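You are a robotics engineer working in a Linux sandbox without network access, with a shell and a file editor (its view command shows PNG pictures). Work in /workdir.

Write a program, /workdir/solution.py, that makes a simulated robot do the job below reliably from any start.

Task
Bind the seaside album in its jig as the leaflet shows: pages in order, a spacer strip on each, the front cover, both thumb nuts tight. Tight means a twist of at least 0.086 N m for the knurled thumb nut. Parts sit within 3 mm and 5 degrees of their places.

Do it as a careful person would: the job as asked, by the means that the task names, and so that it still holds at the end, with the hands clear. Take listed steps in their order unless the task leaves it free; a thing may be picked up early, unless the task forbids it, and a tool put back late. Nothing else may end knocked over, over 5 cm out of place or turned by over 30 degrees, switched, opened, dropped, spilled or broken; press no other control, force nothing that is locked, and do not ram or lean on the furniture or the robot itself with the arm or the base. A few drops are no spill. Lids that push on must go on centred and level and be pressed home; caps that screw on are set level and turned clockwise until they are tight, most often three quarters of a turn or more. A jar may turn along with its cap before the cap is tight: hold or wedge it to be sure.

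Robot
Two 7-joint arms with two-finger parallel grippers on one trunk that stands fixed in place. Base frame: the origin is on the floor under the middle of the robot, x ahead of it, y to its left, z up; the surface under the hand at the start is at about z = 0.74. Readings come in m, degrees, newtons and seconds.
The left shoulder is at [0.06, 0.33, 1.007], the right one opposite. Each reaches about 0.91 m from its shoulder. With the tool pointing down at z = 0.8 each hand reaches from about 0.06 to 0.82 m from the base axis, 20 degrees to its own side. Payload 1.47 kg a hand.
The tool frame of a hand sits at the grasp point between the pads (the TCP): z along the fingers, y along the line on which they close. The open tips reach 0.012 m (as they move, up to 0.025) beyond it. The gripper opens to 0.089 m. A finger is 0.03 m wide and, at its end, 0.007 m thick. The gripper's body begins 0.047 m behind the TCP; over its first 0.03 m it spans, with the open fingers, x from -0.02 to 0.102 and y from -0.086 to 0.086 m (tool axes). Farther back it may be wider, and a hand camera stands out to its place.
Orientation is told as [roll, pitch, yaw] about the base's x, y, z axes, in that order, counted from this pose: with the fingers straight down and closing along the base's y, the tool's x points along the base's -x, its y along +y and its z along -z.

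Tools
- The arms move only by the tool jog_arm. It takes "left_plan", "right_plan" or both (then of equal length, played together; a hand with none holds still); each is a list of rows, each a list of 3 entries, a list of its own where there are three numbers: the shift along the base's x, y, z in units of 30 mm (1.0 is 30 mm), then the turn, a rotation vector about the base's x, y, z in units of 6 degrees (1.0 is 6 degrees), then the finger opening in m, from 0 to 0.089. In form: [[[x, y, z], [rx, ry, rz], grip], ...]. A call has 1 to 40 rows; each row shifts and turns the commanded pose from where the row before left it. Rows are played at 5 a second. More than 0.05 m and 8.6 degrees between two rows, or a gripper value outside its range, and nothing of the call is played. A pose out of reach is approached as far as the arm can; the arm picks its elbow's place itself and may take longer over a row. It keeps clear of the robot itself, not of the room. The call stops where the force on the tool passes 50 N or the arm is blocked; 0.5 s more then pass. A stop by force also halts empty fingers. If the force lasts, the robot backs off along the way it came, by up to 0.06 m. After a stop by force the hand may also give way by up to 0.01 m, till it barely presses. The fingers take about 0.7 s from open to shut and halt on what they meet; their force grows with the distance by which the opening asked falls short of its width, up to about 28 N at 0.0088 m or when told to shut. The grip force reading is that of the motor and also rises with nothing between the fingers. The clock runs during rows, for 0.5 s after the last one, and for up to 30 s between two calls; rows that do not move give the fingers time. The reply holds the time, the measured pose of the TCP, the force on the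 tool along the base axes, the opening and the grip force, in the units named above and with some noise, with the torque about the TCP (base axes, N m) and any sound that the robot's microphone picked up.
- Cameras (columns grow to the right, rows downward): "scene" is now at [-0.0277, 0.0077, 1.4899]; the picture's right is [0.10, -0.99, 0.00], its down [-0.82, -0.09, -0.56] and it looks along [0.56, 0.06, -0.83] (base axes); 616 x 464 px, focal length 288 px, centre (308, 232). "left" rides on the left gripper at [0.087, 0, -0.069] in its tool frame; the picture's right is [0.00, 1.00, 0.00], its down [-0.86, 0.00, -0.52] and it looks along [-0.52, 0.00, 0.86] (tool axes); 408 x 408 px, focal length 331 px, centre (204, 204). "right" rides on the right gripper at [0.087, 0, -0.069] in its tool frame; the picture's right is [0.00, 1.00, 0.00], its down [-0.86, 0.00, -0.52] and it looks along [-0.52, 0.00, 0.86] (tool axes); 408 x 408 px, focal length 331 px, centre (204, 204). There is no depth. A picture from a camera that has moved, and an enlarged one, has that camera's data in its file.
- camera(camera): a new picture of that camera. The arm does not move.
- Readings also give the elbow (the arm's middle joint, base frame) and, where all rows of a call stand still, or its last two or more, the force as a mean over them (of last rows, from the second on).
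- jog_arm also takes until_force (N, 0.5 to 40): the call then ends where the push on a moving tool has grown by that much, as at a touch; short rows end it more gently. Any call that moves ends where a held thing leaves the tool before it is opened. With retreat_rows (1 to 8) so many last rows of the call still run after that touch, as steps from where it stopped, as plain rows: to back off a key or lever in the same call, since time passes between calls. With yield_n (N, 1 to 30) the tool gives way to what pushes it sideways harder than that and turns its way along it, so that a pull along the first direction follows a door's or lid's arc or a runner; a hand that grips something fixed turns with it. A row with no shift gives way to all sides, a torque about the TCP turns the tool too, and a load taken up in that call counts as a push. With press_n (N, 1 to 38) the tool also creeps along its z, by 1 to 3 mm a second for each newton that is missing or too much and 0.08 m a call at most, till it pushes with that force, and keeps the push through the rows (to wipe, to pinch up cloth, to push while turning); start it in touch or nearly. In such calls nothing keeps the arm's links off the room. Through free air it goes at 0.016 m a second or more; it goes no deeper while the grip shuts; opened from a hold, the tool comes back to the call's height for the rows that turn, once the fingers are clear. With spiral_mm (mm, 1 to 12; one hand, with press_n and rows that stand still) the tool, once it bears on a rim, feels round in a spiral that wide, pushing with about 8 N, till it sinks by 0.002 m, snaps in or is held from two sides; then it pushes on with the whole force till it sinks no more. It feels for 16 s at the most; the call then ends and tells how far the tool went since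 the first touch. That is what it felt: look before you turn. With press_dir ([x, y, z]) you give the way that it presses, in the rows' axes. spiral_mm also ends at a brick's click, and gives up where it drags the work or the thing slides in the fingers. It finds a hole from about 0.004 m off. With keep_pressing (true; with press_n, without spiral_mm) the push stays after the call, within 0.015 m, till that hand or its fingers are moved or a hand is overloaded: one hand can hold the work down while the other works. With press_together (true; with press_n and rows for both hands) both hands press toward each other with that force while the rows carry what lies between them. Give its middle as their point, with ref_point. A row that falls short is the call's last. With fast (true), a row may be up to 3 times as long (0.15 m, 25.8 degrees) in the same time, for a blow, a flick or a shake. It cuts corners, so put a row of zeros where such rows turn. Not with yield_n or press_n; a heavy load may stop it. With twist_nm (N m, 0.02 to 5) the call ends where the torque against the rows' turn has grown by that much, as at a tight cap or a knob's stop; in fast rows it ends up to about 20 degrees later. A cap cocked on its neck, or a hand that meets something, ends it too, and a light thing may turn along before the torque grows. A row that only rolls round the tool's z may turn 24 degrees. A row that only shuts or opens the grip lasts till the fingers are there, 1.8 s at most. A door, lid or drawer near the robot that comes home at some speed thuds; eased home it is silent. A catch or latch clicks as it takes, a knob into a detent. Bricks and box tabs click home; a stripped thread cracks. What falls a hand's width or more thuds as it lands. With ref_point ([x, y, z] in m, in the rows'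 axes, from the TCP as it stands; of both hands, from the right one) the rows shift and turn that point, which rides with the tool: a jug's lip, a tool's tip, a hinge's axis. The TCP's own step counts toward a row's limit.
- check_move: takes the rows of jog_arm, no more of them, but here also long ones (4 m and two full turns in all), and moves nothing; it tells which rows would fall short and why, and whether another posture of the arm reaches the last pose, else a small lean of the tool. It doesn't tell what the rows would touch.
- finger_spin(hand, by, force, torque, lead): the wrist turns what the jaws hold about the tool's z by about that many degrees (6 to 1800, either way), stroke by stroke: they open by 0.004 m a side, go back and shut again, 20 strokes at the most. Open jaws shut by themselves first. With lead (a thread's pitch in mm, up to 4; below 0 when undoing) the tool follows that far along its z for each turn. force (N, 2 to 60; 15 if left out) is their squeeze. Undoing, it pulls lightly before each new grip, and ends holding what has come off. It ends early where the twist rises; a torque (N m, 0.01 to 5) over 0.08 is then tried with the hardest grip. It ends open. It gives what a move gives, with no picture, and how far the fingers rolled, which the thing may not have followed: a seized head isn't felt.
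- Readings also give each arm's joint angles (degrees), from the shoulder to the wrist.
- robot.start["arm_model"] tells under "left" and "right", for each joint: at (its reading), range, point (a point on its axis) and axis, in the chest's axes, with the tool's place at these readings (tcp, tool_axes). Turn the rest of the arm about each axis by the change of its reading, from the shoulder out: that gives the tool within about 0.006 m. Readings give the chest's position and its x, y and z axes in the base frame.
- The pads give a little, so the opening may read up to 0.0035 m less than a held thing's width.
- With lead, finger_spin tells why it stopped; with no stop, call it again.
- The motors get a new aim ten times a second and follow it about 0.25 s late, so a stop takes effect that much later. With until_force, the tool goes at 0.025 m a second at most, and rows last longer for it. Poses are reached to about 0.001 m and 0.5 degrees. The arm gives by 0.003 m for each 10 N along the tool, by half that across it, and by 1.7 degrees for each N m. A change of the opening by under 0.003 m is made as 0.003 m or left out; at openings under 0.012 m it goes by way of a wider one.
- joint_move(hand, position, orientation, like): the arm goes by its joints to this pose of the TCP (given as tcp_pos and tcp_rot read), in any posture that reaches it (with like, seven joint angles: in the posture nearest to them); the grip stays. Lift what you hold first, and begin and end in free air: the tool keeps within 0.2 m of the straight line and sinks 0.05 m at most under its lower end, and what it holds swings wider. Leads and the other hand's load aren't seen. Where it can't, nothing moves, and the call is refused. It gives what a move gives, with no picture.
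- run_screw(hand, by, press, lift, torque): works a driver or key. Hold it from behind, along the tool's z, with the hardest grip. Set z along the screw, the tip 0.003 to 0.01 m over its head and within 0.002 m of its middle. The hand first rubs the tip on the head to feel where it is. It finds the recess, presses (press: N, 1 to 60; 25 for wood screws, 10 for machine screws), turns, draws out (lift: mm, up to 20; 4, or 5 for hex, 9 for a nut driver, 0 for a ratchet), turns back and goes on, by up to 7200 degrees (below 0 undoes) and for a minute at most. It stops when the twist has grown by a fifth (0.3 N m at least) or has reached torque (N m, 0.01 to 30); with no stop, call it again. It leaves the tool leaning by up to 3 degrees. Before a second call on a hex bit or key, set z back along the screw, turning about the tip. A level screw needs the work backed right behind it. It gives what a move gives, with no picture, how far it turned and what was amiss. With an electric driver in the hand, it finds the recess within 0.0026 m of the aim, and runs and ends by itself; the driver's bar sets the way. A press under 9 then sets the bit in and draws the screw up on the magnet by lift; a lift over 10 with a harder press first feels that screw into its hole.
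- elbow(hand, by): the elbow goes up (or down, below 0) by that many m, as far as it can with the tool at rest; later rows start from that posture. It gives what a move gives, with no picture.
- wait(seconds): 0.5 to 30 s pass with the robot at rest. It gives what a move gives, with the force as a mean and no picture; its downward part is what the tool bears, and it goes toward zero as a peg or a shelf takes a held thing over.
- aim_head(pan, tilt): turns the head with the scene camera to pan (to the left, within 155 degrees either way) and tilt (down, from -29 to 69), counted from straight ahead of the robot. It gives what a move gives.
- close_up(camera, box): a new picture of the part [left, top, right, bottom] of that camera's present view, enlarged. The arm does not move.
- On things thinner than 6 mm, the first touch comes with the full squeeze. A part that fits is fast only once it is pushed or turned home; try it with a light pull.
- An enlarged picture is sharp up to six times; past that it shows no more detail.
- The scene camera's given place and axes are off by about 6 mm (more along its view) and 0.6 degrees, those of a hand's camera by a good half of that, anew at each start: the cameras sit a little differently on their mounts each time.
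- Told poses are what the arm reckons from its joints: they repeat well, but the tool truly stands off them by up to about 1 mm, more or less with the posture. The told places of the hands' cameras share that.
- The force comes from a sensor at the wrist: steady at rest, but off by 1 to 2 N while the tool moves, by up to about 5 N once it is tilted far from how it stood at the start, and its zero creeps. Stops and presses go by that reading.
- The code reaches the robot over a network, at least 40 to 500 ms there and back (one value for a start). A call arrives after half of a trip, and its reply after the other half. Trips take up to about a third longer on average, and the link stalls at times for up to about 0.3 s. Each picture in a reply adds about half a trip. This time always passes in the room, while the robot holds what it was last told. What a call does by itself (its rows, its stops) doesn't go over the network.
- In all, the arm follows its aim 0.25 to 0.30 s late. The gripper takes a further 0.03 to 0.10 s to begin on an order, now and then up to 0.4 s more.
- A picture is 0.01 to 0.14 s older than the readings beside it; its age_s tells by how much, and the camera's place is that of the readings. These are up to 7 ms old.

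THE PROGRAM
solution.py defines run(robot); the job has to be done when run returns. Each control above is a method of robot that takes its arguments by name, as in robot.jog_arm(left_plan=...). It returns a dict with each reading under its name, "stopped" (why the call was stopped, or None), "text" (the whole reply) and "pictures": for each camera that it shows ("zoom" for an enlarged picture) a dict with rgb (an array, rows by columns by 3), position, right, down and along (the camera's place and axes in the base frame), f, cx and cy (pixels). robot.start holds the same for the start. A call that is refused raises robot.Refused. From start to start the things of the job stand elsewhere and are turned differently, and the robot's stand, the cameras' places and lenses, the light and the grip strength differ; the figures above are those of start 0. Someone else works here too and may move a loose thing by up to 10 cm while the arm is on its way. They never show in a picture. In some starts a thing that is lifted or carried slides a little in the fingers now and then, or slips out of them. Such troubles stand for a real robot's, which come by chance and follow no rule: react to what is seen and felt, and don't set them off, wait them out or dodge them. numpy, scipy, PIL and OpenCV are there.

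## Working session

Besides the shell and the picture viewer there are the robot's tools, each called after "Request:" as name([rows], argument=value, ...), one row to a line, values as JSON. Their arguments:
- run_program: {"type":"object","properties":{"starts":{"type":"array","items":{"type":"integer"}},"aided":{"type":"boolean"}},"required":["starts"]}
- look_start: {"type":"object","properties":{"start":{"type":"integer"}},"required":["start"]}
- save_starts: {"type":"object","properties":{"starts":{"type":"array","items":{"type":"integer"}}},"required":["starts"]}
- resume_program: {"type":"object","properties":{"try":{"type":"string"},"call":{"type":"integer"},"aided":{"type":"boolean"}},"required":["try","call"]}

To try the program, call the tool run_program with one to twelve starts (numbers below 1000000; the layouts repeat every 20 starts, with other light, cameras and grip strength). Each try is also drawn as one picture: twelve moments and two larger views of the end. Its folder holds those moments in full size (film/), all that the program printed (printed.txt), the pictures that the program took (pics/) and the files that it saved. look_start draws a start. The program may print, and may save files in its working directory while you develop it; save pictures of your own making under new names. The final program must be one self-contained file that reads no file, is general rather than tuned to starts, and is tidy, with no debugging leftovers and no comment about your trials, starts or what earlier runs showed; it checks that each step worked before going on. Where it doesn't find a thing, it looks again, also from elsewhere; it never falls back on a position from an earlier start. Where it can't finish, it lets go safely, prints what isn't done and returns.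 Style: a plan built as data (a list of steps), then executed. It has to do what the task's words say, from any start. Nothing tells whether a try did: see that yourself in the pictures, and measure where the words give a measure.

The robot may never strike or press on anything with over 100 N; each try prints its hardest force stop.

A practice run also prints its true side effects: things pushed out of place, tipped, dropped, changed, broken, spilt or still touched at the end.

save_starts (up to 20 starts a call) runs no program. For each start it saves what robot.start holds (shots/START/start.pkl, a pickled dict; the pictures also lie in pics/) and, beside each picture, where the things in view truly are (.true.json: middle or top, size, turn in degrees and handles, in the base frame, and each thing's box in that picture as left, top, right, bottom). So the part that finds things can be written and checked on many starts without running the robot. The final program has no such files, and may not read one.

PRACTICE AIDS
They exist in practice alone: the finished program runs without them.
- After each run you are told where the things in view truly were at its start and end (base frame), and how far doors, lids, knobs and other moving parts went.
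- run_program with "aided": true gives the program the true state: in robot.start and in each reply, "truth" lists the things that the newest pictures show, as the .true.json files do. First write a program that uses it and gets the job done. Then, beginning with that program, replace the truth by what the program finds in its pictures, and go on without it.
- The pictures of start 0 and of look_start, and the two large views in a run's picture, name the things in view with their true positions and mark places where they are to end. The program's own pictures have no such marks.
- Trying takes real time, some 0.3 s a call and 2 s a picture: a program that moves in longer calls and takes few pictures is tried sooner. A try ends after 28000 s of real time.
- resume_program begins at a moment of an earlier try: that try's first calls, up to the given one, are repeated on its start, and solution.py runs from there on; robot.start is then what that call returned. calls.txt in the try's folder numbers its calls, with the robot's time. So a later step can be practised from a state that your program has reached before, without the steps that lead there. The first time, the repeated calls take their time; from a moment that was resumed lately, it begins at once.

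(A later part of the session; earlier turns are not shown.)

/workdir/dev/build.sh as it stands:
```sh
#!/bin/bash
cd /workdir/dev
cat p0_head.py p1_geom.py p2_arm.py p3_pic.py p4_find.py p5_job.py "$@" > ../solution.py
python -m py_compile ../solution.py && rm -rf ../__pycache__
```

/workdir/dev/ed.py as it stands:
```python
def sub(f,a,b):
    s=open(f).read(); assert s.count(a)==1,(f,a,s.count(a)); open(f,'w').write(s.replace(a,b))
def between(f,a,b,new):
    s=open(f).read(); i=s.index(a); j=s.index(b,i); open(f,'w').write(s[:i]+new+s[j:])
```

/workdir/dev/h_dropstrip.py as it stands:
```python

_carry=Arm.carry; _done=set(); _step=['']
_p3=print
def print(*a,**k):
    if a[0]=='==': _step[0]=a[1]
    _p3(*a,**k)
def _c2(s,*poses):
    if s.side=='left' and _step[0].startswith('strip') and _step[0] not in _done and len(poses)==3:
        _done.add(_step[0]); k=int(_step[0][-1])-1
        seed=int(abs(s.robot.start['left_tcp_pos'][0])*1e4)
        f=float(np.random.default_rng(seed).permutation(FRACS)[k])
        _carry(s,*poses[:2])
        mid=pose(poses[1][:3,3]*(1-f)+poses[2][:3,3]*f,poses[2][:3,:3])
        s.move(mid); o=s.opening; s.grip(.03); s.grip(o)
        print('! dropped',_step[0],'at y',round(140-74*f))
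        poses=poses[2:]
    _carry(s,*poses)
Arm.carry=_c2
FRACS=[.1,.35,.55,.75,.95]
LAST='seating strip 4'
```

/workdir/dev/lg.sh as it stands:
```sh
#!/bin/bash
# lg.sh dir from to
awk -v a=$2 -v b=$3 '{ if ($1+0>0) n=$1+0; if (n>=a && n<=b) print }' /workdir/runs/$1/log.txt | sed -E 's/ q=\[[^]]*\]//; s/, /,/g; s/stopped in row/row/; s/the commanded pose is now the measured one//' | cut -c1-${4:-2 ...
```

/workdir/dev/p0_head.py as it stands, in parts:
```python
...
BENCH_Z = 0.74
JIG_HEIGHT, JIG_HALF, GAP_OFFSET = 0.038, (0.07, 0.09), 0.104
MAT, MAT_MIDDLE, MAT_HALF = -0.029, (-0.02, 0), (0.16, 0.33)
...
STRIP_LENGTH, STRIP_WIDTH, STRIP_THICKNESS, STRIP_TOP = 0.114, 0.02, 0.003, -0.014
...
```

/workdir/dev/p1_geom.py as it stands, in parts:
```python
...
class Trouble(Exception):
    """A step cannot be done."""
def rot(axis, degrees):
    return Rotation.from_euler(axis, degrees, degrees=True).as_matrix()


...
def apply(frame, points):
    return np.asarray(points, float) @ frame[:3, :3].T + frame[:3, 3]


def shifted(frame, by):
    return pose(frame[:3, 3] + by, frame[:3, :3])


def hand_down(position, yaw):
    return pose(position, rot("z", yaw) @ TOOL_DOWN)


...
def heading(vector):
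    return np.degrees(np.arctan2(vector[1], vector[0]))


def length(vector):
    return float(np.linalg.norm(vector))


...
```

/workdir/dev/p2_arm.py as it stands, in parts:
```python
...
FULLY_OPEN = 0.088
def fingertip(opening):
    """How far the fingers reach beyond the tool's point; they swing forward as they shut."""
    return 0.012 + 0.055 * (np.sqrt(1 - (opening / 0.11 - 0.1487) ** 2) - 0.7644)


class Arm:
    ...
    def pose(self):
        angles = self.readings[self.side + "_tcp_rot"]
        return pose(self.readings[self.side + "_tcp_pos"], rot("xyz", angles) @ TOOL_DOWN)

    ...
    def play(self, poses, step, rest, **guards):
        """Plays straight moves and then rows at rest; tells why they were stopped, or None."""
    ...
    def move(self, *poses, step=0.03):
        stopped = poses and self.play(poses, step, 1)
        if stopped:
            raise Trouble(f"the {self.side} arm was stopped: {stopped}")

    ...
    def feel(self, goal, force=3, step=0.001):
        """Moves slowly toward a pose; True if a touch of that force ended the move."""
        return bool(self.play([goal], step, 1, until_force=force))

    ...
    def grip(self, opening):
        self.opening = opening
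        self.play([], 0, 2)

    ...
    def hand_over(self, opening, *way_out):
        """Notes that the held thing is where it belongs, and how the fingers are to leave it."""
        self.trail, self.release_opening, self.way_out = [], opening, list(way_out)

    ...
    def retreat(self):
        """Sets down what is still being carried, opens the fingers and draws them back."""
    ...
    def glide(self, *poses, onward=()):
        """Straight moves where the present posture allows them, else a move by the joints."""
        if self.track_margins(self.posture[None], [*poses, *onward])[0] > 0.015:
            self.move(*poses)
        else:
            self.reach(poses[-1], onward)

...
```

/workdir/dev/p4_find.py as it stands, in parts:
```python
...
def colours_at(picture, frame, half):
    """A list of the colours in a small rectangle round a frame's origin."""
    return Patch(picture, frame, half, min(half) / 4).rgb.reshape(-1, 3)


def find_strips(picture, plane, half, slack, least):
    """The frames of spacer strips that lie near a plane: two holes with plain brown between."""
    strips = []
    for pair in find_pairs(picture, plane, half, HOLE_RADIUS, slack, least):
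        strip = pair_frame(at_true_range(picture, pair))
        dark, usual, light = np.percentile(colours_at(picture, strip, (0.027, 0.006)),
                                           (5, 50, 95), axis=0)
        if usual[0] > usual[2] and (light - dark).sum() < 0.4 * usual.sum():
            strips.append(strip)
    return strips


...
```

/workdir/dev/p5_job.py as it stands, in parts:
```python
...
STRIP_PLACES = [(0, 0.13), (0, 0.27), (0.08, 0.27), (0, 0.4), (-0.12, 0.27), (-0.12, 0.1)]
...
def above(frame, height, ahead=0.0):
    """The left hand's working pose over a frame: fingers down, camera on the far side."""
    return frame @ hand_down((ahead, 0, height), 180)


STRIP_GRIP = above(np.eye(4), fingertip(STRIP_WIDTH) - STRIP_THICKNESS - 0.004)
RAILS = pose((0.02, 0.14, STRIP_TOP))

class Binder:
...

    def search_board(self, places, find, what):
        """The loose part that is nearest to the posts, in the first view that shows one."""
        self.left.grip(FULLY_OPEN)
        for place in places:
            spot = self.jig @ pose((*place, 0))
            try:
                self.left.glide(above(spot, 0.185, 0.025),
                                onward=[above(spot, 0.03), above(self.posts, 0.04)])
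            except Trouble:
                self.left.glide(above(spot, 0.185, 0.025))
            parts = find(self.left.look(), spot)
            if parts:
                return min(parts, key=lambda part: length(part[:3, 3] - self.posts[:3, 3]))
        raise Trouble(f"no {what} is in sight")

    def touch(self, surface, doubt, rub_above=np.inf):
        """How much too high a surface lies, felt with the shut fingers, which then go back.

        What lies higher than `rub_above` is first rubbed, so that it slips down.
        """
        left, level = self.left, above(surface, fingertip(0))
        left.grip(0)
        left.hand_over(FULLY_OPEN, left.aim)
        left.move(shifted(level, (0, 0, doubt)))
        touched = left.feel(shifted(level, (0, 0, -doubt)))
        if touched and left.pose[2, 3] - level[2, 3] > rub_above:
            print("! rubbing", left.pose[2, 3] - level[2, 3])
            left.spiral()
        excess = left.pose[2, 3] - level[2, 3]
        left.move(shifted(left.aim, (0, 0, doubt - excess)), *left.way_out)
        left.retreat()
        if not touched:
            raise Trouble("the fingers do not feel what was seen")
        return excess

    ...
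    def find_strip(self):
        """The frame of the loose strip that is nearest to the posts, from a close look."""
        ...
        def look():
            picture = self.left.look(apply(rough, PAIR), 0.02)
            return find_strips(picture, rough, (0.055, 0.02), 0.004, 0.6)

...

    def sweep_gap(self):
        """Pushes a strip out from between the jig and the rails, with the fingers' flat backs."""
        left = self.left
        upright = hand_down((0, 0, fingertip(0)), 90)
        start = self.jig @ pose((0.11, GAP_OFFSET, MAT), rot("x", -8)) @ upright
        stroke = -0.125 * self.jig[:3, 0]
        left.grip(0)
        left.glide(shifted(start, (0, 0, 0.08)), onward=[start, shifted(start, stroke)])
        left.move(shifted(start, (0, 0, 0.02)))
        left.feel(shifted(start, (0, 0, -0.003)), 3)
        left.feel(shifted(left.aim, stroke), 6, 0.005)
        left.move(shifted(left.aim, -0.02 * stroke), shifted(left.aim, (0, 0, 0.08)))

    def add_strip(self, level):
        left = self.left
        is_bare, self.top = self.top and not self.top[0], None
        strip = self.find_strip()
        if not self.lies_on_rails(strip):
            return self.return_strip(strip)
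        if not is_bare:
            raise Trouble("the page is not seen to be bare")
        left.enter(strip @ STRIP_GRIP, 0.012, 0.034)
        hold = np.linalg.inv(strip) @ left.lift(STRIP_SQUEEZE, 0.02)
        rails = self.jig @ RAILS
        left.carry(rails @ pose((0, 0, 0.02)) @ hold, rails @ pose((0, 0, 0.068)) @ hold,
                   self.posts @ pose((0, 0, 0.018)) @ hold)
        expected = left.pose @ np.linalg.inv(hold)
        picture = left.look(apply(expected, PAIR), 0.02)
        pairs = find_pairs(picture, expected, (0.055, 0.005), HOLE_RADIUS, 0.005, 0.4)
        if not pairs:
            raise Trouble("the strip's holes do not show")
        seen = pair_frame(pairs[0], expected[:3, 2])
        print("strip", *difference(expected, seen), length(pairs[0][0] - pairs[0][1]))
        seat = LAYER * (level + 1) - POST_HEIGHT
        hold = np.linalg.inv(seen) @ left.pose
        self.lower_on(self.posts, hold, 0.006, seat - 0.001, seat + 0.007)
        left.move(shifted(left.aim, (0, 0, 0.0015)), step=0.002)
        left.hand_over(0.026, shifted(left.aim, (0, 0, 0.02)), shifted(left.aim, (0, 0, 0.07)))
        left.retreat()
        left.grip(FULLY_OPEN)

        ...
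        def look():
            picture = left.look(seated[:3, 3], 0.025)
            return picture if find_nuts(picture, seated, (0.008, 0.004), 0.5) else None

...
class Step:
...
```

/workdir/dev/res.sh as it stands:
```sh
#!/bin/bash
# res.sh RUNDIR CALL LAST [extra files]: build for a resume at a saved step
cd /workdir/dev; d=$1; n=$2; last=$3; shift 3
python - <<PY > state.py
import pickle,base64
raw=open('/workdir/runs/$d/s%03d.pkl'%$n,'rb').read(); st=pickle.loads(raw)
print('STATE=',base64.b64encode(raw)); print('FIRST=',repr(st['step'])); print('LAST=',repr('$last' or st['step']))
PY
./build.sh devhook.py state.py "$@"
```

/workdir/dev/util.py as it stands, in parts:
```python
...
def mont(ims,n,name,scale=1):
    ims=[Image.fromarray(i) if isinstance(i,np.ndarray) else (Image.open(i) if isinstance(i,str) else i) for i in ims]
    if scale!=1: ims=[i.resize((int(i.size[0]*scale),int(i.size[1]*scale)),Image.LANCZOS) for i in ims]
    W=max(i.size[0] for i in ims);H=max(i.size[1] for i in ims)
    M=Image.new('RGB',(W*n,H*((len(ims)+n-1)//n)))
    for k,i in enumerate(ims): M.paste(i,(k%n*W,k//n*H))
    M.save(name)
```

View /workdir/view/a.png

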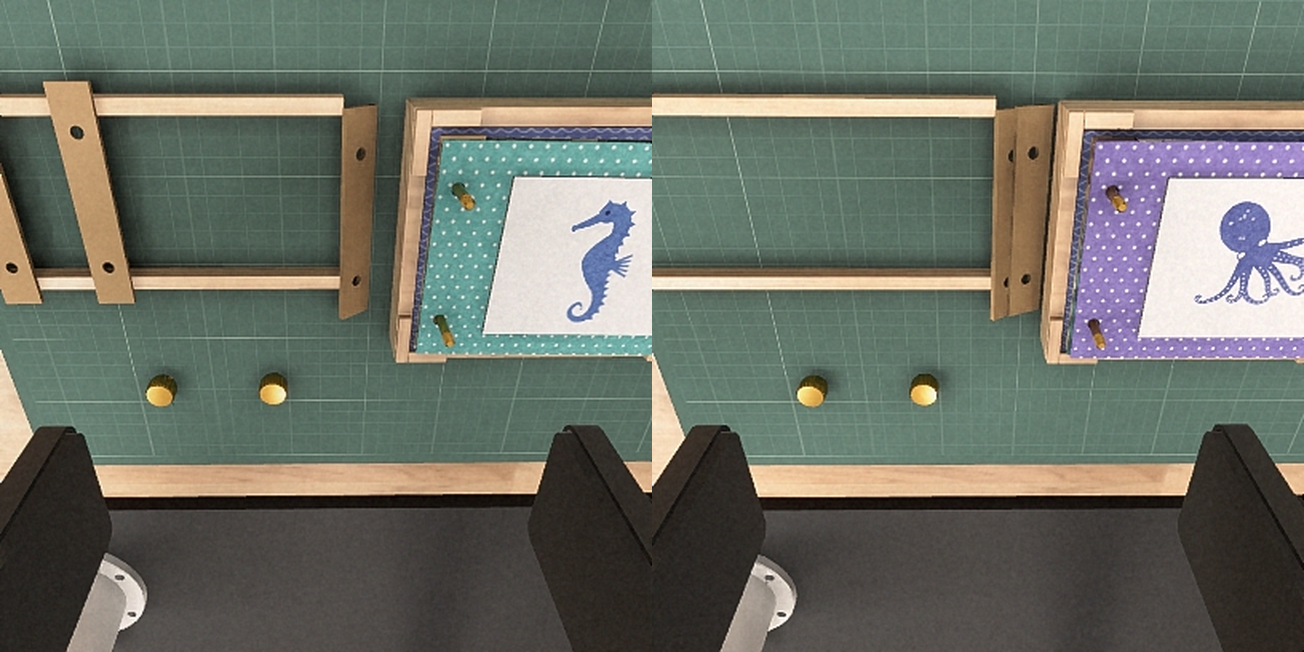

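```bash
cd /workdir/dev; cat > e12.py <<'E'

def make_plan(job):
    def go():
        left=job.left; J=np.linalg.inv(job.jig)
        def where():
            s=job.find_strip(); l=J@s; print('! strip',(l[:3,3]*1e3).round(1),round(heading(l[:3,0]),1)); return l
        for name,pitch,clear,kw in (('flat0',0,0,{}),('toe',-10,0,{}),('heel',10,0,{}),('press',0,0,{'press_n':1.5})):
            l=where()
            if l[0,3]<-.05: break
            start=job.jig@pose((l[0,3]+.057+.022,.106,MAT),rot('y',pitch))@hand_down((0,0,fingertip(0)),180)
            left.grip(0); left.glide(shifted(start,(0,0,.07)),onward=[start]); left.move(shifted(start,(0,0,.015)))
            left.feel(shifted(start,(0,0,-.004)),3); out=[]
            for k in range(3):
                left.play([shifted(left.aim,-.011*job.jig[:3,0])],.003,2,**(kw or {'until_force':8}))
                out.append(((apply(J,left.pose[:3,3])*1e3).round(1).tolist(),left.readings['left_wrist_force']))
            print('!',name,out); left.move(shifted(left.aim,(0,0,.08)))
        where()
    return [Step('x',go,lambda:True)]
E
grep '== strip 1' ../runs/042_start4010/log.txt | head -3; ./res.sh 042_start4010 83 "strip 1" e12.py
```

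```text
>> == strip 1 60
>> == strip 1 82
>> == strip 1 95Traceback (most recent call last):
  File "<stdin>", line 2, in <module>
FileNotFoundError: [Errno 2] No such file or directory: '/workdir/runs/042_start4010/s083.pkl'
```

Request:
resume_program(try="042_start4010", call=83)

```text
start 4010: the program crashed; ended at 137 s after 0 calls; force stops 0; side effects: none; picture: runs/043_start4010/film.png
truly, at the start (base frame, m): whale album page middle [0.65, -0.19, 0.825], turned 90.0 degrees; spacer strip middle [0.67, 0.17, 0.762], turned -90.0 degrees; seahorse album page middle [0.65, -0.102, 0.825], turned 90.0 degrees; spacer strip middle [0.67, 0.222, 0.762], turned -90.0 degrees; octopus album page middle [0.65, -0.234, 0.825], turned 90.0 degrees; spacer strip middle [0.67, 0.274, 0.762], turned -90.0 degrees; compass album page middle [0.65, -0.146, 0.825], turned 90.0 degrees; spacer strip middle [0.67, 0.326, 0.762], turned -90.0 degrees; album front cover middle [0.65, -0.279, 0.828], turned 90.0 degrees; knurled thumb nut middle [0.563, 0.184, 0.755], turned -48.0 degrees; knurled thumb nut middle [0.545, 0.27, 0.755], turned 90.0 degrees; album back cover middle [0.65, 0.03, 0.792], turned -90.0 degrees; album project board middle [0.63, 0.03, 0.76], turned -90.0 degrees
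truly, at the end (base frame, m): whale album page middle [0.647, 0.03, 0.781], turned -91.0 degrees; spacer strip middle [0.654, 0.134, 0.75], turned 89.0 degrees; seahorse album page middle [0.65, -0.101, 0.825], turned 90.0 degrees; spacer strip middle [0.67, 0.222, 0.762], turned -90.0 degrees; octopus album page middle [0.65, -0.233, 0.825], turned 90.0 degrees; spacer strip middle [0.67, 0.274, 0.762], turned -90.0 degrees; compass album page middle [0.65, -0.146, 0.825], turned 90.0 degrees; spacer strip middle [0.67, 0.326, 0.762], turned -90.0 degrees; album front cover middle [0.65, -0.279, 0.828], turned 90.0 degrees; knurled thumb nut middle [0.563, 0.184, 0.755], turned -48.0 degrees; knurled thumb nut middle [0.545, 0.27, 0.755], turned 90.0 degrees; album back cover middle [0.65, 0.03, 0.792], turned -90.0 degrees; album project board middle [0.63, 0.03, 0.76], turned -90.0 degrees; album leaflet middle [0.911, 0.02, 0.873], turned -90.0 degrees; cotton cloth middle [0.798, 0.569, 0.759], its own corners [[0.869, 0.681, 0.755], [0.773, 0.645, 0.741], [0.664, 0.637, 0.741], [0.844, 0.463, 0.741]], 31% lying open
cpu 0.0
Traceback (most recent call last):
  File "solution.py", line 1495, in run
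    try: _run(_Log(robot))
         ~~~~^^^^^^^^^^^^^
  File "solution.py", line 1424, in run
    job = Binder(robot)
  File "solution.py", line 1508, in _binit
    _init(s,robot); _JOB.append(s)
    ~~~~~^^^^^^^^^
  File "solution.py", line 842, in __init__
    self.left = Arm(robot, "left", readings, self.room)
                ~~~^^^^^^^^^^^^^^^^^^^^^^^^^^^^^^^^^^^^
  File "solution.py", line 267, in __init__
    self.mount = np.linalg.inv(self.pose) @ Picture(robot.start["pictures"][side]).frame
                                                    ~~~~~~~~~~~~~~~~~~~~~~~^^^^^^
KeyError: 'left'
```

```bash
cd /workdir/dev; ./res.sh 042_start4010 82 "strip 1" e12.py
```

```text
(no output)
```

Request:
resume_program(try="042_start4010", call=82)

```text
start 4010: the program ran to its end; ended at 187 s after 34 calls; force stops 0; side effects: none; picture: runs/044_start4010/film.png
truly, at the start (base frame, m): whale album page middle [0.65, -0.19, 0.825], turned 90.0 degrees; spacer strip middle [0.67, 0.17, 0.762], turned -90.0 degrees; seahorse album page middle [0.65, -0.102, 0.825], turned 90.0 degrees; spacer strip middle [0.67, 0.222, 0.762], turned -90.0 degrees; octopus album page middle [0.65, -0.234, 0.825], turned 90.0 degrees; spacer strip middle [0.67, 0.274, 0.762], turned -90.0 degrees; compass album page middle [0.65, -0.146, 0.825], turned 90.0 degrees; spacer strip middle [0.67, 0.326, 0.762], turned -90.0 degrees; album front cover middle [0.65, -0.279, 0.828], turned 90.0 degrees; knurled thumb nut middle [0.563, 0.184, 0.755], turned -48.0 degrees; knurled thumb nut middle [0.545, 0.27, 0.755], turned 90.0 degrees; album back cover middle [0.65, 0.03, 0.792], turned -90.0 degrees; album project board middle [0.63, 0.03, 0.76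], turned -90.0 degrees
truly, at the end (base frame, m): whale album page middle [0.647, 0.03, 0.781], turned -91.0 degrees; spacer strip middle [0.629, 0.134, 0.75], turned 90.0 degrees; seahorse album page middle [0.65, -0.101, 0.825], turned 90.0 degrees; spacer strip middle [0.67, 0.222, 0.762], turned -90.0 degrees; octopus album page middle [0.65, -0.233, 0.825], turned 90.0 degrees; spacer strip middle [0.67, 0.274, 0.762], turned -90.0 degrees; compass album page middle [0.65, -0.145, 0.825], turned 90.0 degrees; spacer strip middle [0.67, 0.326, 0.762], turned -90.0 degrees; album front cover middle [0.65, -0.281, 0.828], turned -2.0 degrees; knurled thumb nut middle [0.563, 0.184, 0.755], turned -48.0 degrees; knurled thumb nut middle [0.545, 0.27, 0.755], turned 90.0 degrees; album back cover middle [0.649, 0.03, 0.792], turned -90.0 degrees; album project board middle [0.63, 0.03, 0.76], turned -90.0 degrees; album leaflet middle [0.911, 0.02, 0.873], turned -90.0 degrees
! strip [  5.1 103.9 -25.3] -0.7
! flat0 [([75.9, 107.1, -1.5], [5.3, 0.1, 1.4]), ([63.8, 106.4, -0.4], [2.5, 0.0, 4.1]), ([52.6, 106.6, -1.6], [1.8, -0.1, 3.4])]
! strip [  3.2 104.2 -25.5] -0.3
! toe [([68.2, 105.5, -0.5], [1.4, 0.1, 3.5]), ([56.3, 106.0, -1.8], [-0.1, 0.4, 3.4]), ([47.8, 106.8, -1.2], [5.4, -0.3, 1.9])]
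! strip [-20.7 104.1 -25.5] 0.5
x: the left arm finds no free way to [0.712 0.137 0.843]
The album is bound; its nuts bore twists of 0.000 and 0.000 N m.
cpu 2.5
```

```bash
cd /workdir/dev; python - <<'E'
from ed import *
between('p5_job.py','    def sweep_gap','    def add_strip','''    def clear_gap(self):
        """Pushes out a strip that has fallen between jig and rails, where no fingers go round it.

        The fingertips lean so that their leading corner scrapes the mat.
        """
        left, gap = self.left, self.jig @ GAP
        if not shows_brown(self.look_down(STRIP_PLACES[0]), gap, (0.02, 0.01)):
            return
        print("a strip lies between the jig and the rails: pushing it out")
        start = above(gap @ pose((0.15, 0.004, 0), rot("y", -10)), fingertip(0) + 0.002)
        stroke = -0.02 * gap[:3, 0]
        left.grip(0)
        left.glide(shifted(start, (0, 0, 0.08)), onward=[start, shifted(start, 8 * stroke)])
        left.hand_over(0.003, left.aim)
        left.move(shifted(start, (0, 0, 0.015)))
        left.feel(shifted(start, (0, 0, -0.004)), 2)
        start = left.aim
        for part in range(1, 9):
            left.feel(shifted(start, part * stroke), 10, 0.004)
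        left.move(shifted(left.aim, -0.1 * stroke), shifted(left.aim, (0, 0, 0.08)))
        left.way_out = []

''')
sub('p5_job.py','''                left.retreat()
        self.sweep_gap()
''','''                left.retreat()
        raise Trouble("the fingers get no hold of a stray strip")
''')
sub('p5_job.py','''        strip = self.find_strip()
        if not self.lies_on''','''        self.clear_gap()
        strip = self.find_strip()
        if not self.lies_on''')
between('p5_job.py','    def search_board','    def touch','''    def look_down(self, place):
        """A wide picture of the board round a place of the jig's frame."""
        spot = self.jig @ pose((*place, 0))
        view = above(spot, 0.185, 0.025)
        self.left.grip(FULLY_OPEN)
        try:
            self.left.glide(view, onward=[above(spot, 0.03), above(self.posts, 0.04)])
        except Trouble:
            self.left.glide(view)
        return self.left.look()

    def search_board(self, places, find, what):
        """The loose part that is nearest to the posts, in the first view that shows one."""
        for place in places:
            try:
                parts = find(self.look_down(place), self.jig @ pose((*place, 0)))
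            except Trouble:
                continue
            if parts:
                return min(parts, key=lambda part: length(part[:3, 3] - self.posts[:3, 3]))
        raise Trouble(f"no {what} is in sight")

''')
sub('p5_job.py','RAILS = pose((0.02, 0.14, STRIP_TOP))','RAILS, GAP = pose((0.02, 0.14, STRIP_TOP)), pose((-0.025, 0.102, MAT))')
sub('p0_head.py','JIG_HEIGHT, JIG_HALF, GAP_OFFSET = 0.038, (0.07, 0.09), 0.104','JIG_HEIGHT, JIG_HALF = 0.038, (0.07, 0.09)')
sub('p4_find.py','def find_strips(','''def shows_brown(picture, frame, half):
    """Whether something brown covers a part of this rectangle of the green mat."""
    red, green, _ = colours_at(picture, frame, half).T
    print("brown", np.mean(red > green), np.percentile(red / green, (10, 50, 90)))
    return np.mean(red > green) > 0.1


def find_strips(''')
E
./build.sh devhook.py h_dropstrip.py; cat t9.py
```

```text
exec(open('t6.py').read().split('for i in (13')[0])
import sys
def grip(card,tilt,out):
    axes = rot("z", -tilt) @ np.array([[-1, 0, 0], [0, 0, 1], [0, 1, 0]])
    return pose((-card.width / 2 - out, 0.091 - card.length / 2 - POST_OFFSET, -card.thickness / 2), axes)
for tilt,out in ((24,.003),(28,.0),(32,-.003)):
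  print(tilt,out)
  for J in [(.4,y) for y in (-.02,.03,.08)]+[(.45,.08),(.55,.13),(.65,.03)]:
    m=Mock(S,13); b=Binder(m); b.wall_offset=-.64; b.known_free_y=0; b.set_posts(pose((J[0],J[1]+.066,.81))); L,R=b.left,b.right
    b.park_hands(); L.glide(b.watching()); L.glide(b.watching(.33)); row=[]
    for k in range(5):
        card=COVER if k==4 else PAGES[0]; hold=grip(card,tilt,out); standing = pose((0, card.thickness / 2, card.length / 2 - POST_OFFSET), rot("x", -90))
        grasp=b.jig@pose((0,-.134-.044*k,MAT))@standing@hold
        before, lifted = grasp @ pose((0, 0, -0.04)), shifted(grasp, (0, 0, .27))
        carry = [b.card_at(.16) @ pose((0, -.015, 0)) @ hold, b.card_at(0.016) @ hold]
        end=b.card_at(-.008) @ hold; onward=[before, grasp, lifted, *carry, end,shifted(end,(-.033,-.016,0))]; goal=shifted(before, (0, 0, 0.1))
        P=postures_for(R.shoulder,goal); Q=P[R.margins(P,True)>.005]; tm=R.track_margins(Q,onward); row.append(f'{(tm>.005).sum():3d} {tm.max():.3f}')
    print(J,' | '.join(row))
```

Request:
run_program(starts=[4005,4010])

```text
start 4005: the program ran to its end; ended at 1195 s after 657 calls; force stops 0; side effects: none; picture: runs/045_start4005/film.png
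truly, at the start (base frame, m): whale album page middle [0.4, -0.24, 0.825], turned 90.0 degrees; spacer strip middle [0.42, 0.12, 0.762], turned -90.0 degrees; seahorse album page middle [0.4, -0.152, 0.825], turned 90.0 degrees; spacer strip middle [0.42, 0.172, 0.762], turned -90.0 degrees; octopus album page middle [0.4, -0.284, 0.825], turned 90.0 degrees; spacer strip middle [0.42, 0.224, 0.762], turned -90.0 degrees; compass album page middle [0.4, -0.196, 0.825], turned 90.0 degrees; spacer strip middle [0.42, 0.276, 0.762], turned -90.0 degrees; album front cover middle [0.4, -0.331, 0.828], turned -3.0 degrees; knurled thumb nut middle [0.295, 0.14, 0.755], turned 90.0 degrees; knurled thumb nut middle [0.294, 0.212, 0.755], turned -166.0 degrees; album back cover middle [0.4, -0.02, 0.792], turned -90.0 degrees; album leaflet middle [0.659, -0.06, 0.873], turned -88.0 degrees; album project board middle [0.38, -0.02, 0.76], turned -90.0 degrees
truly, at the end (base frame, m): whale album page middle [0.397, -0.019, 0.78], turned -91.0 degrees; spacer strip middle [0.399, 0.047, 0.781], turned -90.0 degrees; seahorse album page middle [0.397, -0.019, 0.785], turned -91.0 degrees; spacer strip middle [0.398, 0.047, 0.786], turned -90.0 degrees; octopus album page middle [0.397, -0.019, 0.79], turned -91.0 degrees; spacer strip middle [0.372, 0.078, 0.75], turned -90.0 degrees; compass album page middle [0.4, -0.195, 0.825], turned 90.0 degrees; spacer strip middle [0.419, 0.276, 0.762], turned -90.0 degrees; album front cover middle [0.4, -0.331, 0.828], turned -2.0 degrees; knurled thumb nut middle [0.294, 0.14, 0.755], turned 90.0 degrees; knurled thumb nut middle [0.293, 0.212, 0.755], turned -166.0 degrees; cotton cloth middle [0.548, 0.519, 0.759],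 its own corners [[0.619, 0.631, 0.755], [0.523, 0.595, 0.741], [0.414, 0.587, 0.741], [0.594, 0.413, 0.741]], 31% lying open; album back cover middle [0.399, -0.019, 0.792], turned -90.0 degrees; album project board middle [0.379, -0.02, 0.76], turned -90.0 degrees
! dropped strip 1 at y 133
strip 1: the part has left the fingers
! dropped strip 2 at y 70
strip 2: the part has left the fingers
a strip lies between the jig and the rails: pushing it out
strip 2: the fingers get no hold of a stray strip
a strip lies between the jig and the rails: pushing it out
strip 2: the fingers get no hold of a stray strip
a strip lies between the jig and the rails: pushing it out
octopus page: the card does not go on the posts; gripping it anew
octopus page: the card does not go on the posts; gripping it anew
! dropped strip 3 at y 99
strip 3: the part has left the fingers
a strip lies between the jig and the rails: pushing it out
strip 3: the fingers get no hold of a stray strip
a strip lies between the jig and the rails: pushing it out
strip 3: the fingers get no hold of a stray strip
a strip lies between the jig and the rails: pushing it out
strip 3: the fingers get no hold of a stray strip
a strip lies between the jig and the rails: pushing it out
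strip 3: the fingers get no hold of a stray strip
a strip lies between the jig and the rails: pushing it out
strip 3: the fingers get no hold of a stray strip
a strip lies between the jig and the rails: pushing it out
strip 3: the fingers get no hold of a stray strip
a strip lies between the jig and the rails: pushing it out
strip 3: the fingers get no hold of a stray strip
Not done: strip 3, seating strip 3, page 4, seating page 4, strip 4, seating strip 4
cpu 25.9

start 4010: the program ran to its end; ended at 421 s after 276 calls; force stops 0; side effects: none; picture: runs/045_start4010/film.png
truly, at the start (base frame, m): whale album page middle [0.65, -0.19, 0.825], turned 90.0 degrees; spacer strip middle [0.67, 0.17, 0.762], turned -90.0 degrees; seahorse album page middle [0.65, -0.102, 0.825], turned 90.0 degrees; spacer strip middle [0.67, 0.222, 0.762], turned -90.0 degrees; octopus album page middle [0.65, -0.234, 0.825], turned 90.0 degrees; spacer strip middle [0.67, 0.274, 0.762], turned -90.0 degrees; compass album page middle [0.65, -0.146, 0.825], turned 90.0 degrees; spacer strip middle [0.67, 0.326, 0.762], turned -90.0 degrees; album front cover middle [0.65, -0.279, 0.828], turned 90.0 degrees; knurled thumb nut middle [0.563, 0.184, 0.755], turned -48.0 degrees; knurled thumb nut middle [0.545, 0.27, 0.755], turned 90.0 degrees; album back cover middle [0.65, 0.03, 0.792], turned -90.0 degrees; album project board middle [0.63, 0.03, 0.76], turned -90.0 degrees
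truly, at the end (base frame, m): whale album page middle [0.647, 0.035, 0.783], turned -86.0 degrees; spacer strip middle [0.619, 0.137, 0.75], turned 91.0 degrees; seahorse album page middle [0.645, -0.1, 0.825], turned 91.0 degrees; spacer strip middle [0.66, 0.223, 0.762], turned -89.0 degrees; octopus album page middle [0.647, -0.232, 0.825], turned 91.0 degrees; spacer strip middle [0.66, 0.275, 0.762], turned -89.0 degrees; compass album page middle [0.646, -0.144, 0.825], turned 91.0 degrees; spacer strip middle [0.659, 0.327, 0.762], turned -89.0 degrees; album front cover middle [0.648, -0.28, 0.828], turned -2.0 degrees; knurled thumb nut middle [0.554, 0.183, 0.755], turned -47.0 degrees; knurled thumb nut middle [0.534, 0.269, 0.755], turned 91.0 degrees; cotton cloth middle [0.798, 0.569, 0.759], its own corners [[0.869, 0.681, 0.755], [0.773, 0.645, 0.741], [0.664, 0.637, 0.741], [0.844, 0.463, 0.741]], 31% lying open; album back cover middle [0.648, 0.035, 0.795], turned -85.0 degrees; album project board middle [0.623, 0.03, 0.76], turned -89.0 degrees
! dropped strip 1 at y 84
strip 1: the part has left the fingers
a strip lies between the jig and the rails: pushing it out
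strip 1: the fingers get no hold of a stray strip
a strip lies between the jig and the rails: pushing it out
strip 1: the fingers get no hold of a stray strip
a strip lies between the jig and the rails: pushing it out
strip 1: the fingers get no hold of a stray strip
a strip lies between the jig and the rails: pushing it out
strip 1: the fingers get no hold of a stray strip
a strip lies between the jig and the rails: pushing it out
strip 1: the fingers get no hold of a stray strip
a strip lies between the jig and the rails: pushing it out
strip 1: the fingers get no hold of a stray strip
strip 1: the posts' tips do not show
a strip lies between the jig and the rails: pushing it out
strip 1: the fingers get no hold of a stray strip
Not done: strip 1, seating strip 1, page 2, seating page 2, strip 2, seating strip 2, page 3, seating page 3, strip 3, seating strip 3, page 4, seating page 4, strip 4, seating strip 4
cpu 13.9
```

```bash
cd /workdir/dev; ./lg.sh 045_start4010 84 102 175 | sed 's/ T=[^ ]*//; s/ w=.*g=[0-9.]*//; s/ jog_a l//' ; n=$(grep -n 'octopus page: the card' ../runs/045_start4005/log.txt | head -1 | cut -d: -f1); sed -n "$((n-48)),$((n))p" ../runs/045_start4005/log.txt | grep 'card\|until_f\|posts' | sed -E 's/ q=\[[^]]*\]//; s/, /,/g; s/ T=[^ ]*//' | cut -c1-190
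```

```text
84 t=135.7 p=[0.6699,0.1718,0.8018] r=[-0.2,-0.1,-179.8] F=[0.1,-0.2,0.0]   
85 t=136.7 p=[0.6699,0.1718,0.8018] r=[-0.2,-0.1,-179.8] F=[0.1,-0.2,-0.1]   
86 t=139.9 p=[0.6512,0.1643,0.8741] r=[-0.3,35.3,89.6] F=[1.8,0.4,1.0]   
87 close_up left [119,71,287,239]
>> posts [ 0.214  -0.2264  0.1082 -0.1895]
>> top [169.7038 168.7462 143.1293] [174.9509 173.6418 146.9955] 0.0038267765 (array(57.1902,dtype=float32),array(0.1598,dtype=float32))
>> == strip 1 87
88 t=141.5 p=[0.6512,0.1642,0.874] r=[-0.3,35.3,89.7] F=[1.7,0.2,1.1]   
89 t=144.7 p=[0.6751,0.1611,0.9623] r=[-0.3,-0.2,-179.9] F=[0.0,-0.1,0.3]   
90 camera left 
>> brown 0.734375 [0.7652 1.1335 1.1429]
>> a strip lies between the jig and the rails: pushing it out
91 t=146.5 p=[0.6751,0.1611,0.9626] r=[-0.2,-0.1,-180.0] F=[0.0,-0.1,0.3]   
92 t=148.5 p=[0.7706,0.138,0.8552] r=[-0.1,9.9,179.9] F=[-0.1,0.2,0.8]   
93 t=149.9 p=[0.7699,0.1364,0.7897] r=[-0.1,9.9,179.9] F=[-0.3,0.0,0.6]   
94 t=153.8 p=[0.7697,0.1365,0.7756] r=[-0.1,9.9,179.9] F=[-0.1,0.2,1.1] {'until_force': 2} STOP row 16 (left hand): touch 
95 t=155.6 p=[0.7494,0.1362,0.7753] r=[-0.1,9.9,179.9] F=[0.0,0.2,0.3] {'until_force': 10}  
96 t=157.4 p=[0.7301,0.1373,0.7755] r=[-0.1,9.9,179.9] F=[0.1,0.0,0.6] {'until_force': 10}  
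97 t=159.4 p=[0.7097,0.1361,0.7773] r=[-0.1,10.0,179.8] F=[0.4,-0.1,2.5] {'until_force': 10}  
98 t=161.4 p=[0.6967,0.1382,0.7785] r=[0.1,9.7,-179.0] F=[0.4,-0.4,3.2] {'until_force': 10} STOP row 7 (left hand): touch 
99 t=162.8 p=[0.6946,0.1405,0.7831] r=[0.4,9.9,-178.2] F=[1.7,-0.2,0.8] {'until_force': 10} STOP row 4 (left hand): touch 
100 t=164.2 p=[0.6925,0.1396,0.7874] r=[0.9,10.2,-177.8] F=[1.8,-0.2,0.4] {'until_force': 10} STOP row 4 (left hand): touch 
101 t=165.6 p=[0.6887,0.1395,0.7935] r=[1.1,10.5,-177.2] F=[2.0,-0.1,0.7] {'until_force': 10} STOP row 4 (left hand): touch 
102 t=167.1 p=[0.6857,0.1395,0.7985] r=[1.4,10.9,-176.6] F=[1.6,0.0,1.1] {'until_force': 10} STOP row 4 (left hand): touch 
>> card [ 0.0011 -0.0003  0.0003] [0.0001 0.006  0.0257] to posts [ 0.0013 -0.0013  0.0399] [-13.1153   0.1435  -0.1027]
>> card [ 0.     -0.0002 -0.0009] [-0.     -0.0007 -0.0032] to posts [0.0006 0.0005 0.015 ] [-13.0237   0.1031  -0.1014]
>> card [ 0.0004 -0.0002  0.0004] [-0.0003 -0.0182 -0.0787] to posts [ 0.     -0.0004  0.0081] [-12.9847   0.1742  -0.0718]
345 jog_a r t=622.9 p=[0.3404,-0.0049,0.817] r=[78.0,-5.1,-23.2] F=[-1.6,1.0,1.3] w=0.0048 g=25.7 {'until_force': 3} STOP stopped in row 15 (right hand): touch 
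>> card [-0.0001  0.0002 -0.0004] [0.     0.0036 0.0154] to posts [-0.0007 -0.0005  0.0153] [-13.0239   0.0844  -0.0665]
>> card [-0.     -0.0003  0.0008] [-0.     -0.0031 -0.0135] to posts [0.0001 0.     0.0086] [-13.0239   0.0828  -0.0803]
351 jog_a r t=631.7 p=[0.3413,-0.0043,0.818] r=[77.9,-5.0,-23.2] F=[-2.0,1.2,2.0] w=0.0048 g=26.1 {'until_force': 3} STOP stopped in row 13 (right hand): touch 
>> card [-0.0003  0.0001 -0.0006] [-0.      0.002   0.0084] to posts [0.0002 0.0004 0.0152] [-13.0489  -0.2765   0.2998]
>> card [ 0.0002 -0.0001  0.0004] [-0.0001  0.0053  0.0228] to posts [-0.0001  0.0006  0.0093] [-13.0489  -0.2738   0.3231]
357 jog_a r t=640.7 p=[0.3402,-0.0041,0.8172] r=[78.1,-5.4,-22.8] F=[-1.3,1.3,1.1] w=0.0048 g=26.9 {'until_force': 3} STOP stopped in row 13 (right hand): touch 
>> card [-0.0002  0.0002 -0.0004] [ 0.0002 -0.0077 -0.033 ] to posts [-0.0009  0.0004  0.0158] [-13.0489  -0.2777   0.2893]
>> card [0.0004 0.     0.0004] [-0.0001  0.0055  0.0236] to posts [-0.0003  0.0002  0.0091] [-13.0489  -0.2749   0.3134]
365 jog_a r t=651.3 p=[0.3423,-0.0045,0.8219] r=[78.2,-5.0,-23.0] F=[-1.2,1.3,0.4] w=0.0048 g=26.1 {'until_force': 3} STOP stopped in row 9 (right hand): touch 
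>> card [-0.0002  0.0002  0.0001] [-0.0009  0.0365  0.1598] to posts [ 0.0001 -0.0009  0.0155] [-12.867   -0.2907   0.0879]
>> card [ 0.0001 -0.0003  0.0001] [-0.0001  0.0042  0.0182] to posts [0.0001 0.0006 0.0097] [-12.867   -0.2886   0.1066]
373 jog_a r t=661.5 p=[0.3391,-0.0039,0.8222] r=[78.3,-5.4,-23.1] F=[-0.8,1.6,0.8] w=0.0048 g=26.3 {'until_force': 3} STOP stopped in row 8 (right hand): touch 
>> octopus page: the card does not go on the posts; gripping it anew
```

```bash
cd /workdir/dev; awk '/== seating strip 2/,/== seating page 3/' ../runs/045_start4005/log.txt | grep '>> posts\|until_force.: 3}\|anew\|>> gap\|==' | sed -E 's/ q=\[[^]]*\]//; s/, /,/g; s/ T=[^ ]*//; s/stopped in //; s/ w=.*: 3\}//' | cut -c1-150; python - <<'E'
from util import *
import re
L=open('/workdir/runs/045_start4005/log.txt').read()
i=L.index('== page 3'); ns=[int(n) for n in re.findall(r'\n(\d+) close_up left',L[i:])]
print(ns[:6]); mont(['/workdir/runs/045_start4005/p%03d.png'%n for n in (ns[0],ns[4])],2,'/workdir/view/a.png',1.6)
E
```

```text
>> == seating strip 2 316
320 jog_a l t=581.1 p=[0.4012,0.0474,0.8119] r=[0.1,0.0,179.9] F=[0.0,-0.1,0.9] STOP row 31 (left hand): touch 
>> gap -0.0007000000000000339
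>> == page 3 323
>> posts [ 1.5146 -0.827   1.4328 -0.7374]
345 jog_a r t=622.9 p=[0.3404,-0.0049,0.817] r=[78.0,-5.1,-23.2] F=[-1.6,1.0,1.3] STOP row 15 (right hand): touch 
351 jog_a r t=631.7 p=[0.3413,-0.0043,0.818] r=[77.9,-5.0,-23.2] F=[-2.0,1.2,2.0] STOP row 13 (right hand): touch 
357 jog_a r t=640.7 p=[0.3402,-0.0041,0.8172] r=[78.1,-5.4,-22.8] F=[-1.3,1.3,1.1] STOP row 13 (right hand): touch 
365 jog_a r t=651.3 p=[0.3423,-0.0045,0.8219] r=[78.2,-5.0,-23.0] F=[-1.2,1.3,0.4] STOP row 9 (right hand): touch 
373 jog_a r t=661.5 p=[0.3391,-0.0039,0.8222] r=[78.3,-5.4,-23.1] F=[-0.8,1.6,0.8] STOP row 8 (right hand): touch 
>> octopus page: the card does not go on the posts; gripping it anew
376 jog_a r t=677.7 p=[0.3395,-0.2629,0.9204] r=[-0.4,-23.9,-0.2] F=[-0.6,0.9,0.8]  
377 jog_a r t=684.3 p=[0.3393,-0.2625,0.8111] r=[-0.3,-24.0,-0.2] F=[-1.2,0.6,1.4] STOP row 29 (right hand): touch 
395 jog_a r t=711.0 p=[0.3407,-0.0037,0.8174] r=[78.0,-5.2,-23.3] F=[-1.5,1.6,1.5] STOP row 13 (right hand): touch 
403 jog_a r t=721.8 p=[0.3429,-0.0052,0.819] r=[78.0,-5.2,-23.3] F=[-1.0,2.1,0.7] STOP row 11 (right hand): touch 
409 jog_a r t=730.8 p=[0.34,-0.0043,0.8175] r=[78.6,-5.5,-23.4] F=[-1.4,1.8,0.9] STOP row 13 (right hand): touch 
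417 jog_a r t=741.2 p=[0.3441,-0.0036,0.8233] r=[78.1,-5.3,-23.4] F=[-1.0,1.8,1.4] STOP row 9 (right hand): touch 
423 jog_a r t=748.9 p=[0.3395,-0.0039,0.8222] r=[78.2,-5.4,-23.5] F=[-0.8,1.7,0.7] STOP row 8 (right hand): touch 
>> octopus page: the card does not go on the posts; gripping it anew
426 jog_a r t=764.6 p=[0.3406,-0.262,0.921] r=[0.0,-24.1,-0.2] F=[-0.3,0.6,0.6]  
427 jog_a r t=771.4 p=[0.3396,-0.2611,0.811] r=[-0.1,-24.6,-0.1] F=[-0.9,0.9,0.7] STOP row 30 (right hand): touch 
443 jog_a r t=795.6 p=[0.3404,-0.0047,0.8174] r=[77.7,-4.8,-22.1] F=[-0.7,1.5,0.8] STOP row 14 (right hand): touch 
449 jog_a r t=804.2 p=[0.3414,-0.0048,0.8187] r=[77.7,-5.2,-22.1] F=[-0.7,1.4,2.8] STOP row 12 (right hand): touch 
457 jog_a r t=815.7 p=[0.3392,-0.005,0.8149] r=[78.2,-4.8,-22.6] F=[-0.1,1.8,0.4]  
>> posts [-1.6497  0.0701 -1.8016  0.1315]
>> == seating page 3 462
[325, 334, 336, 339, 341, 347]
```

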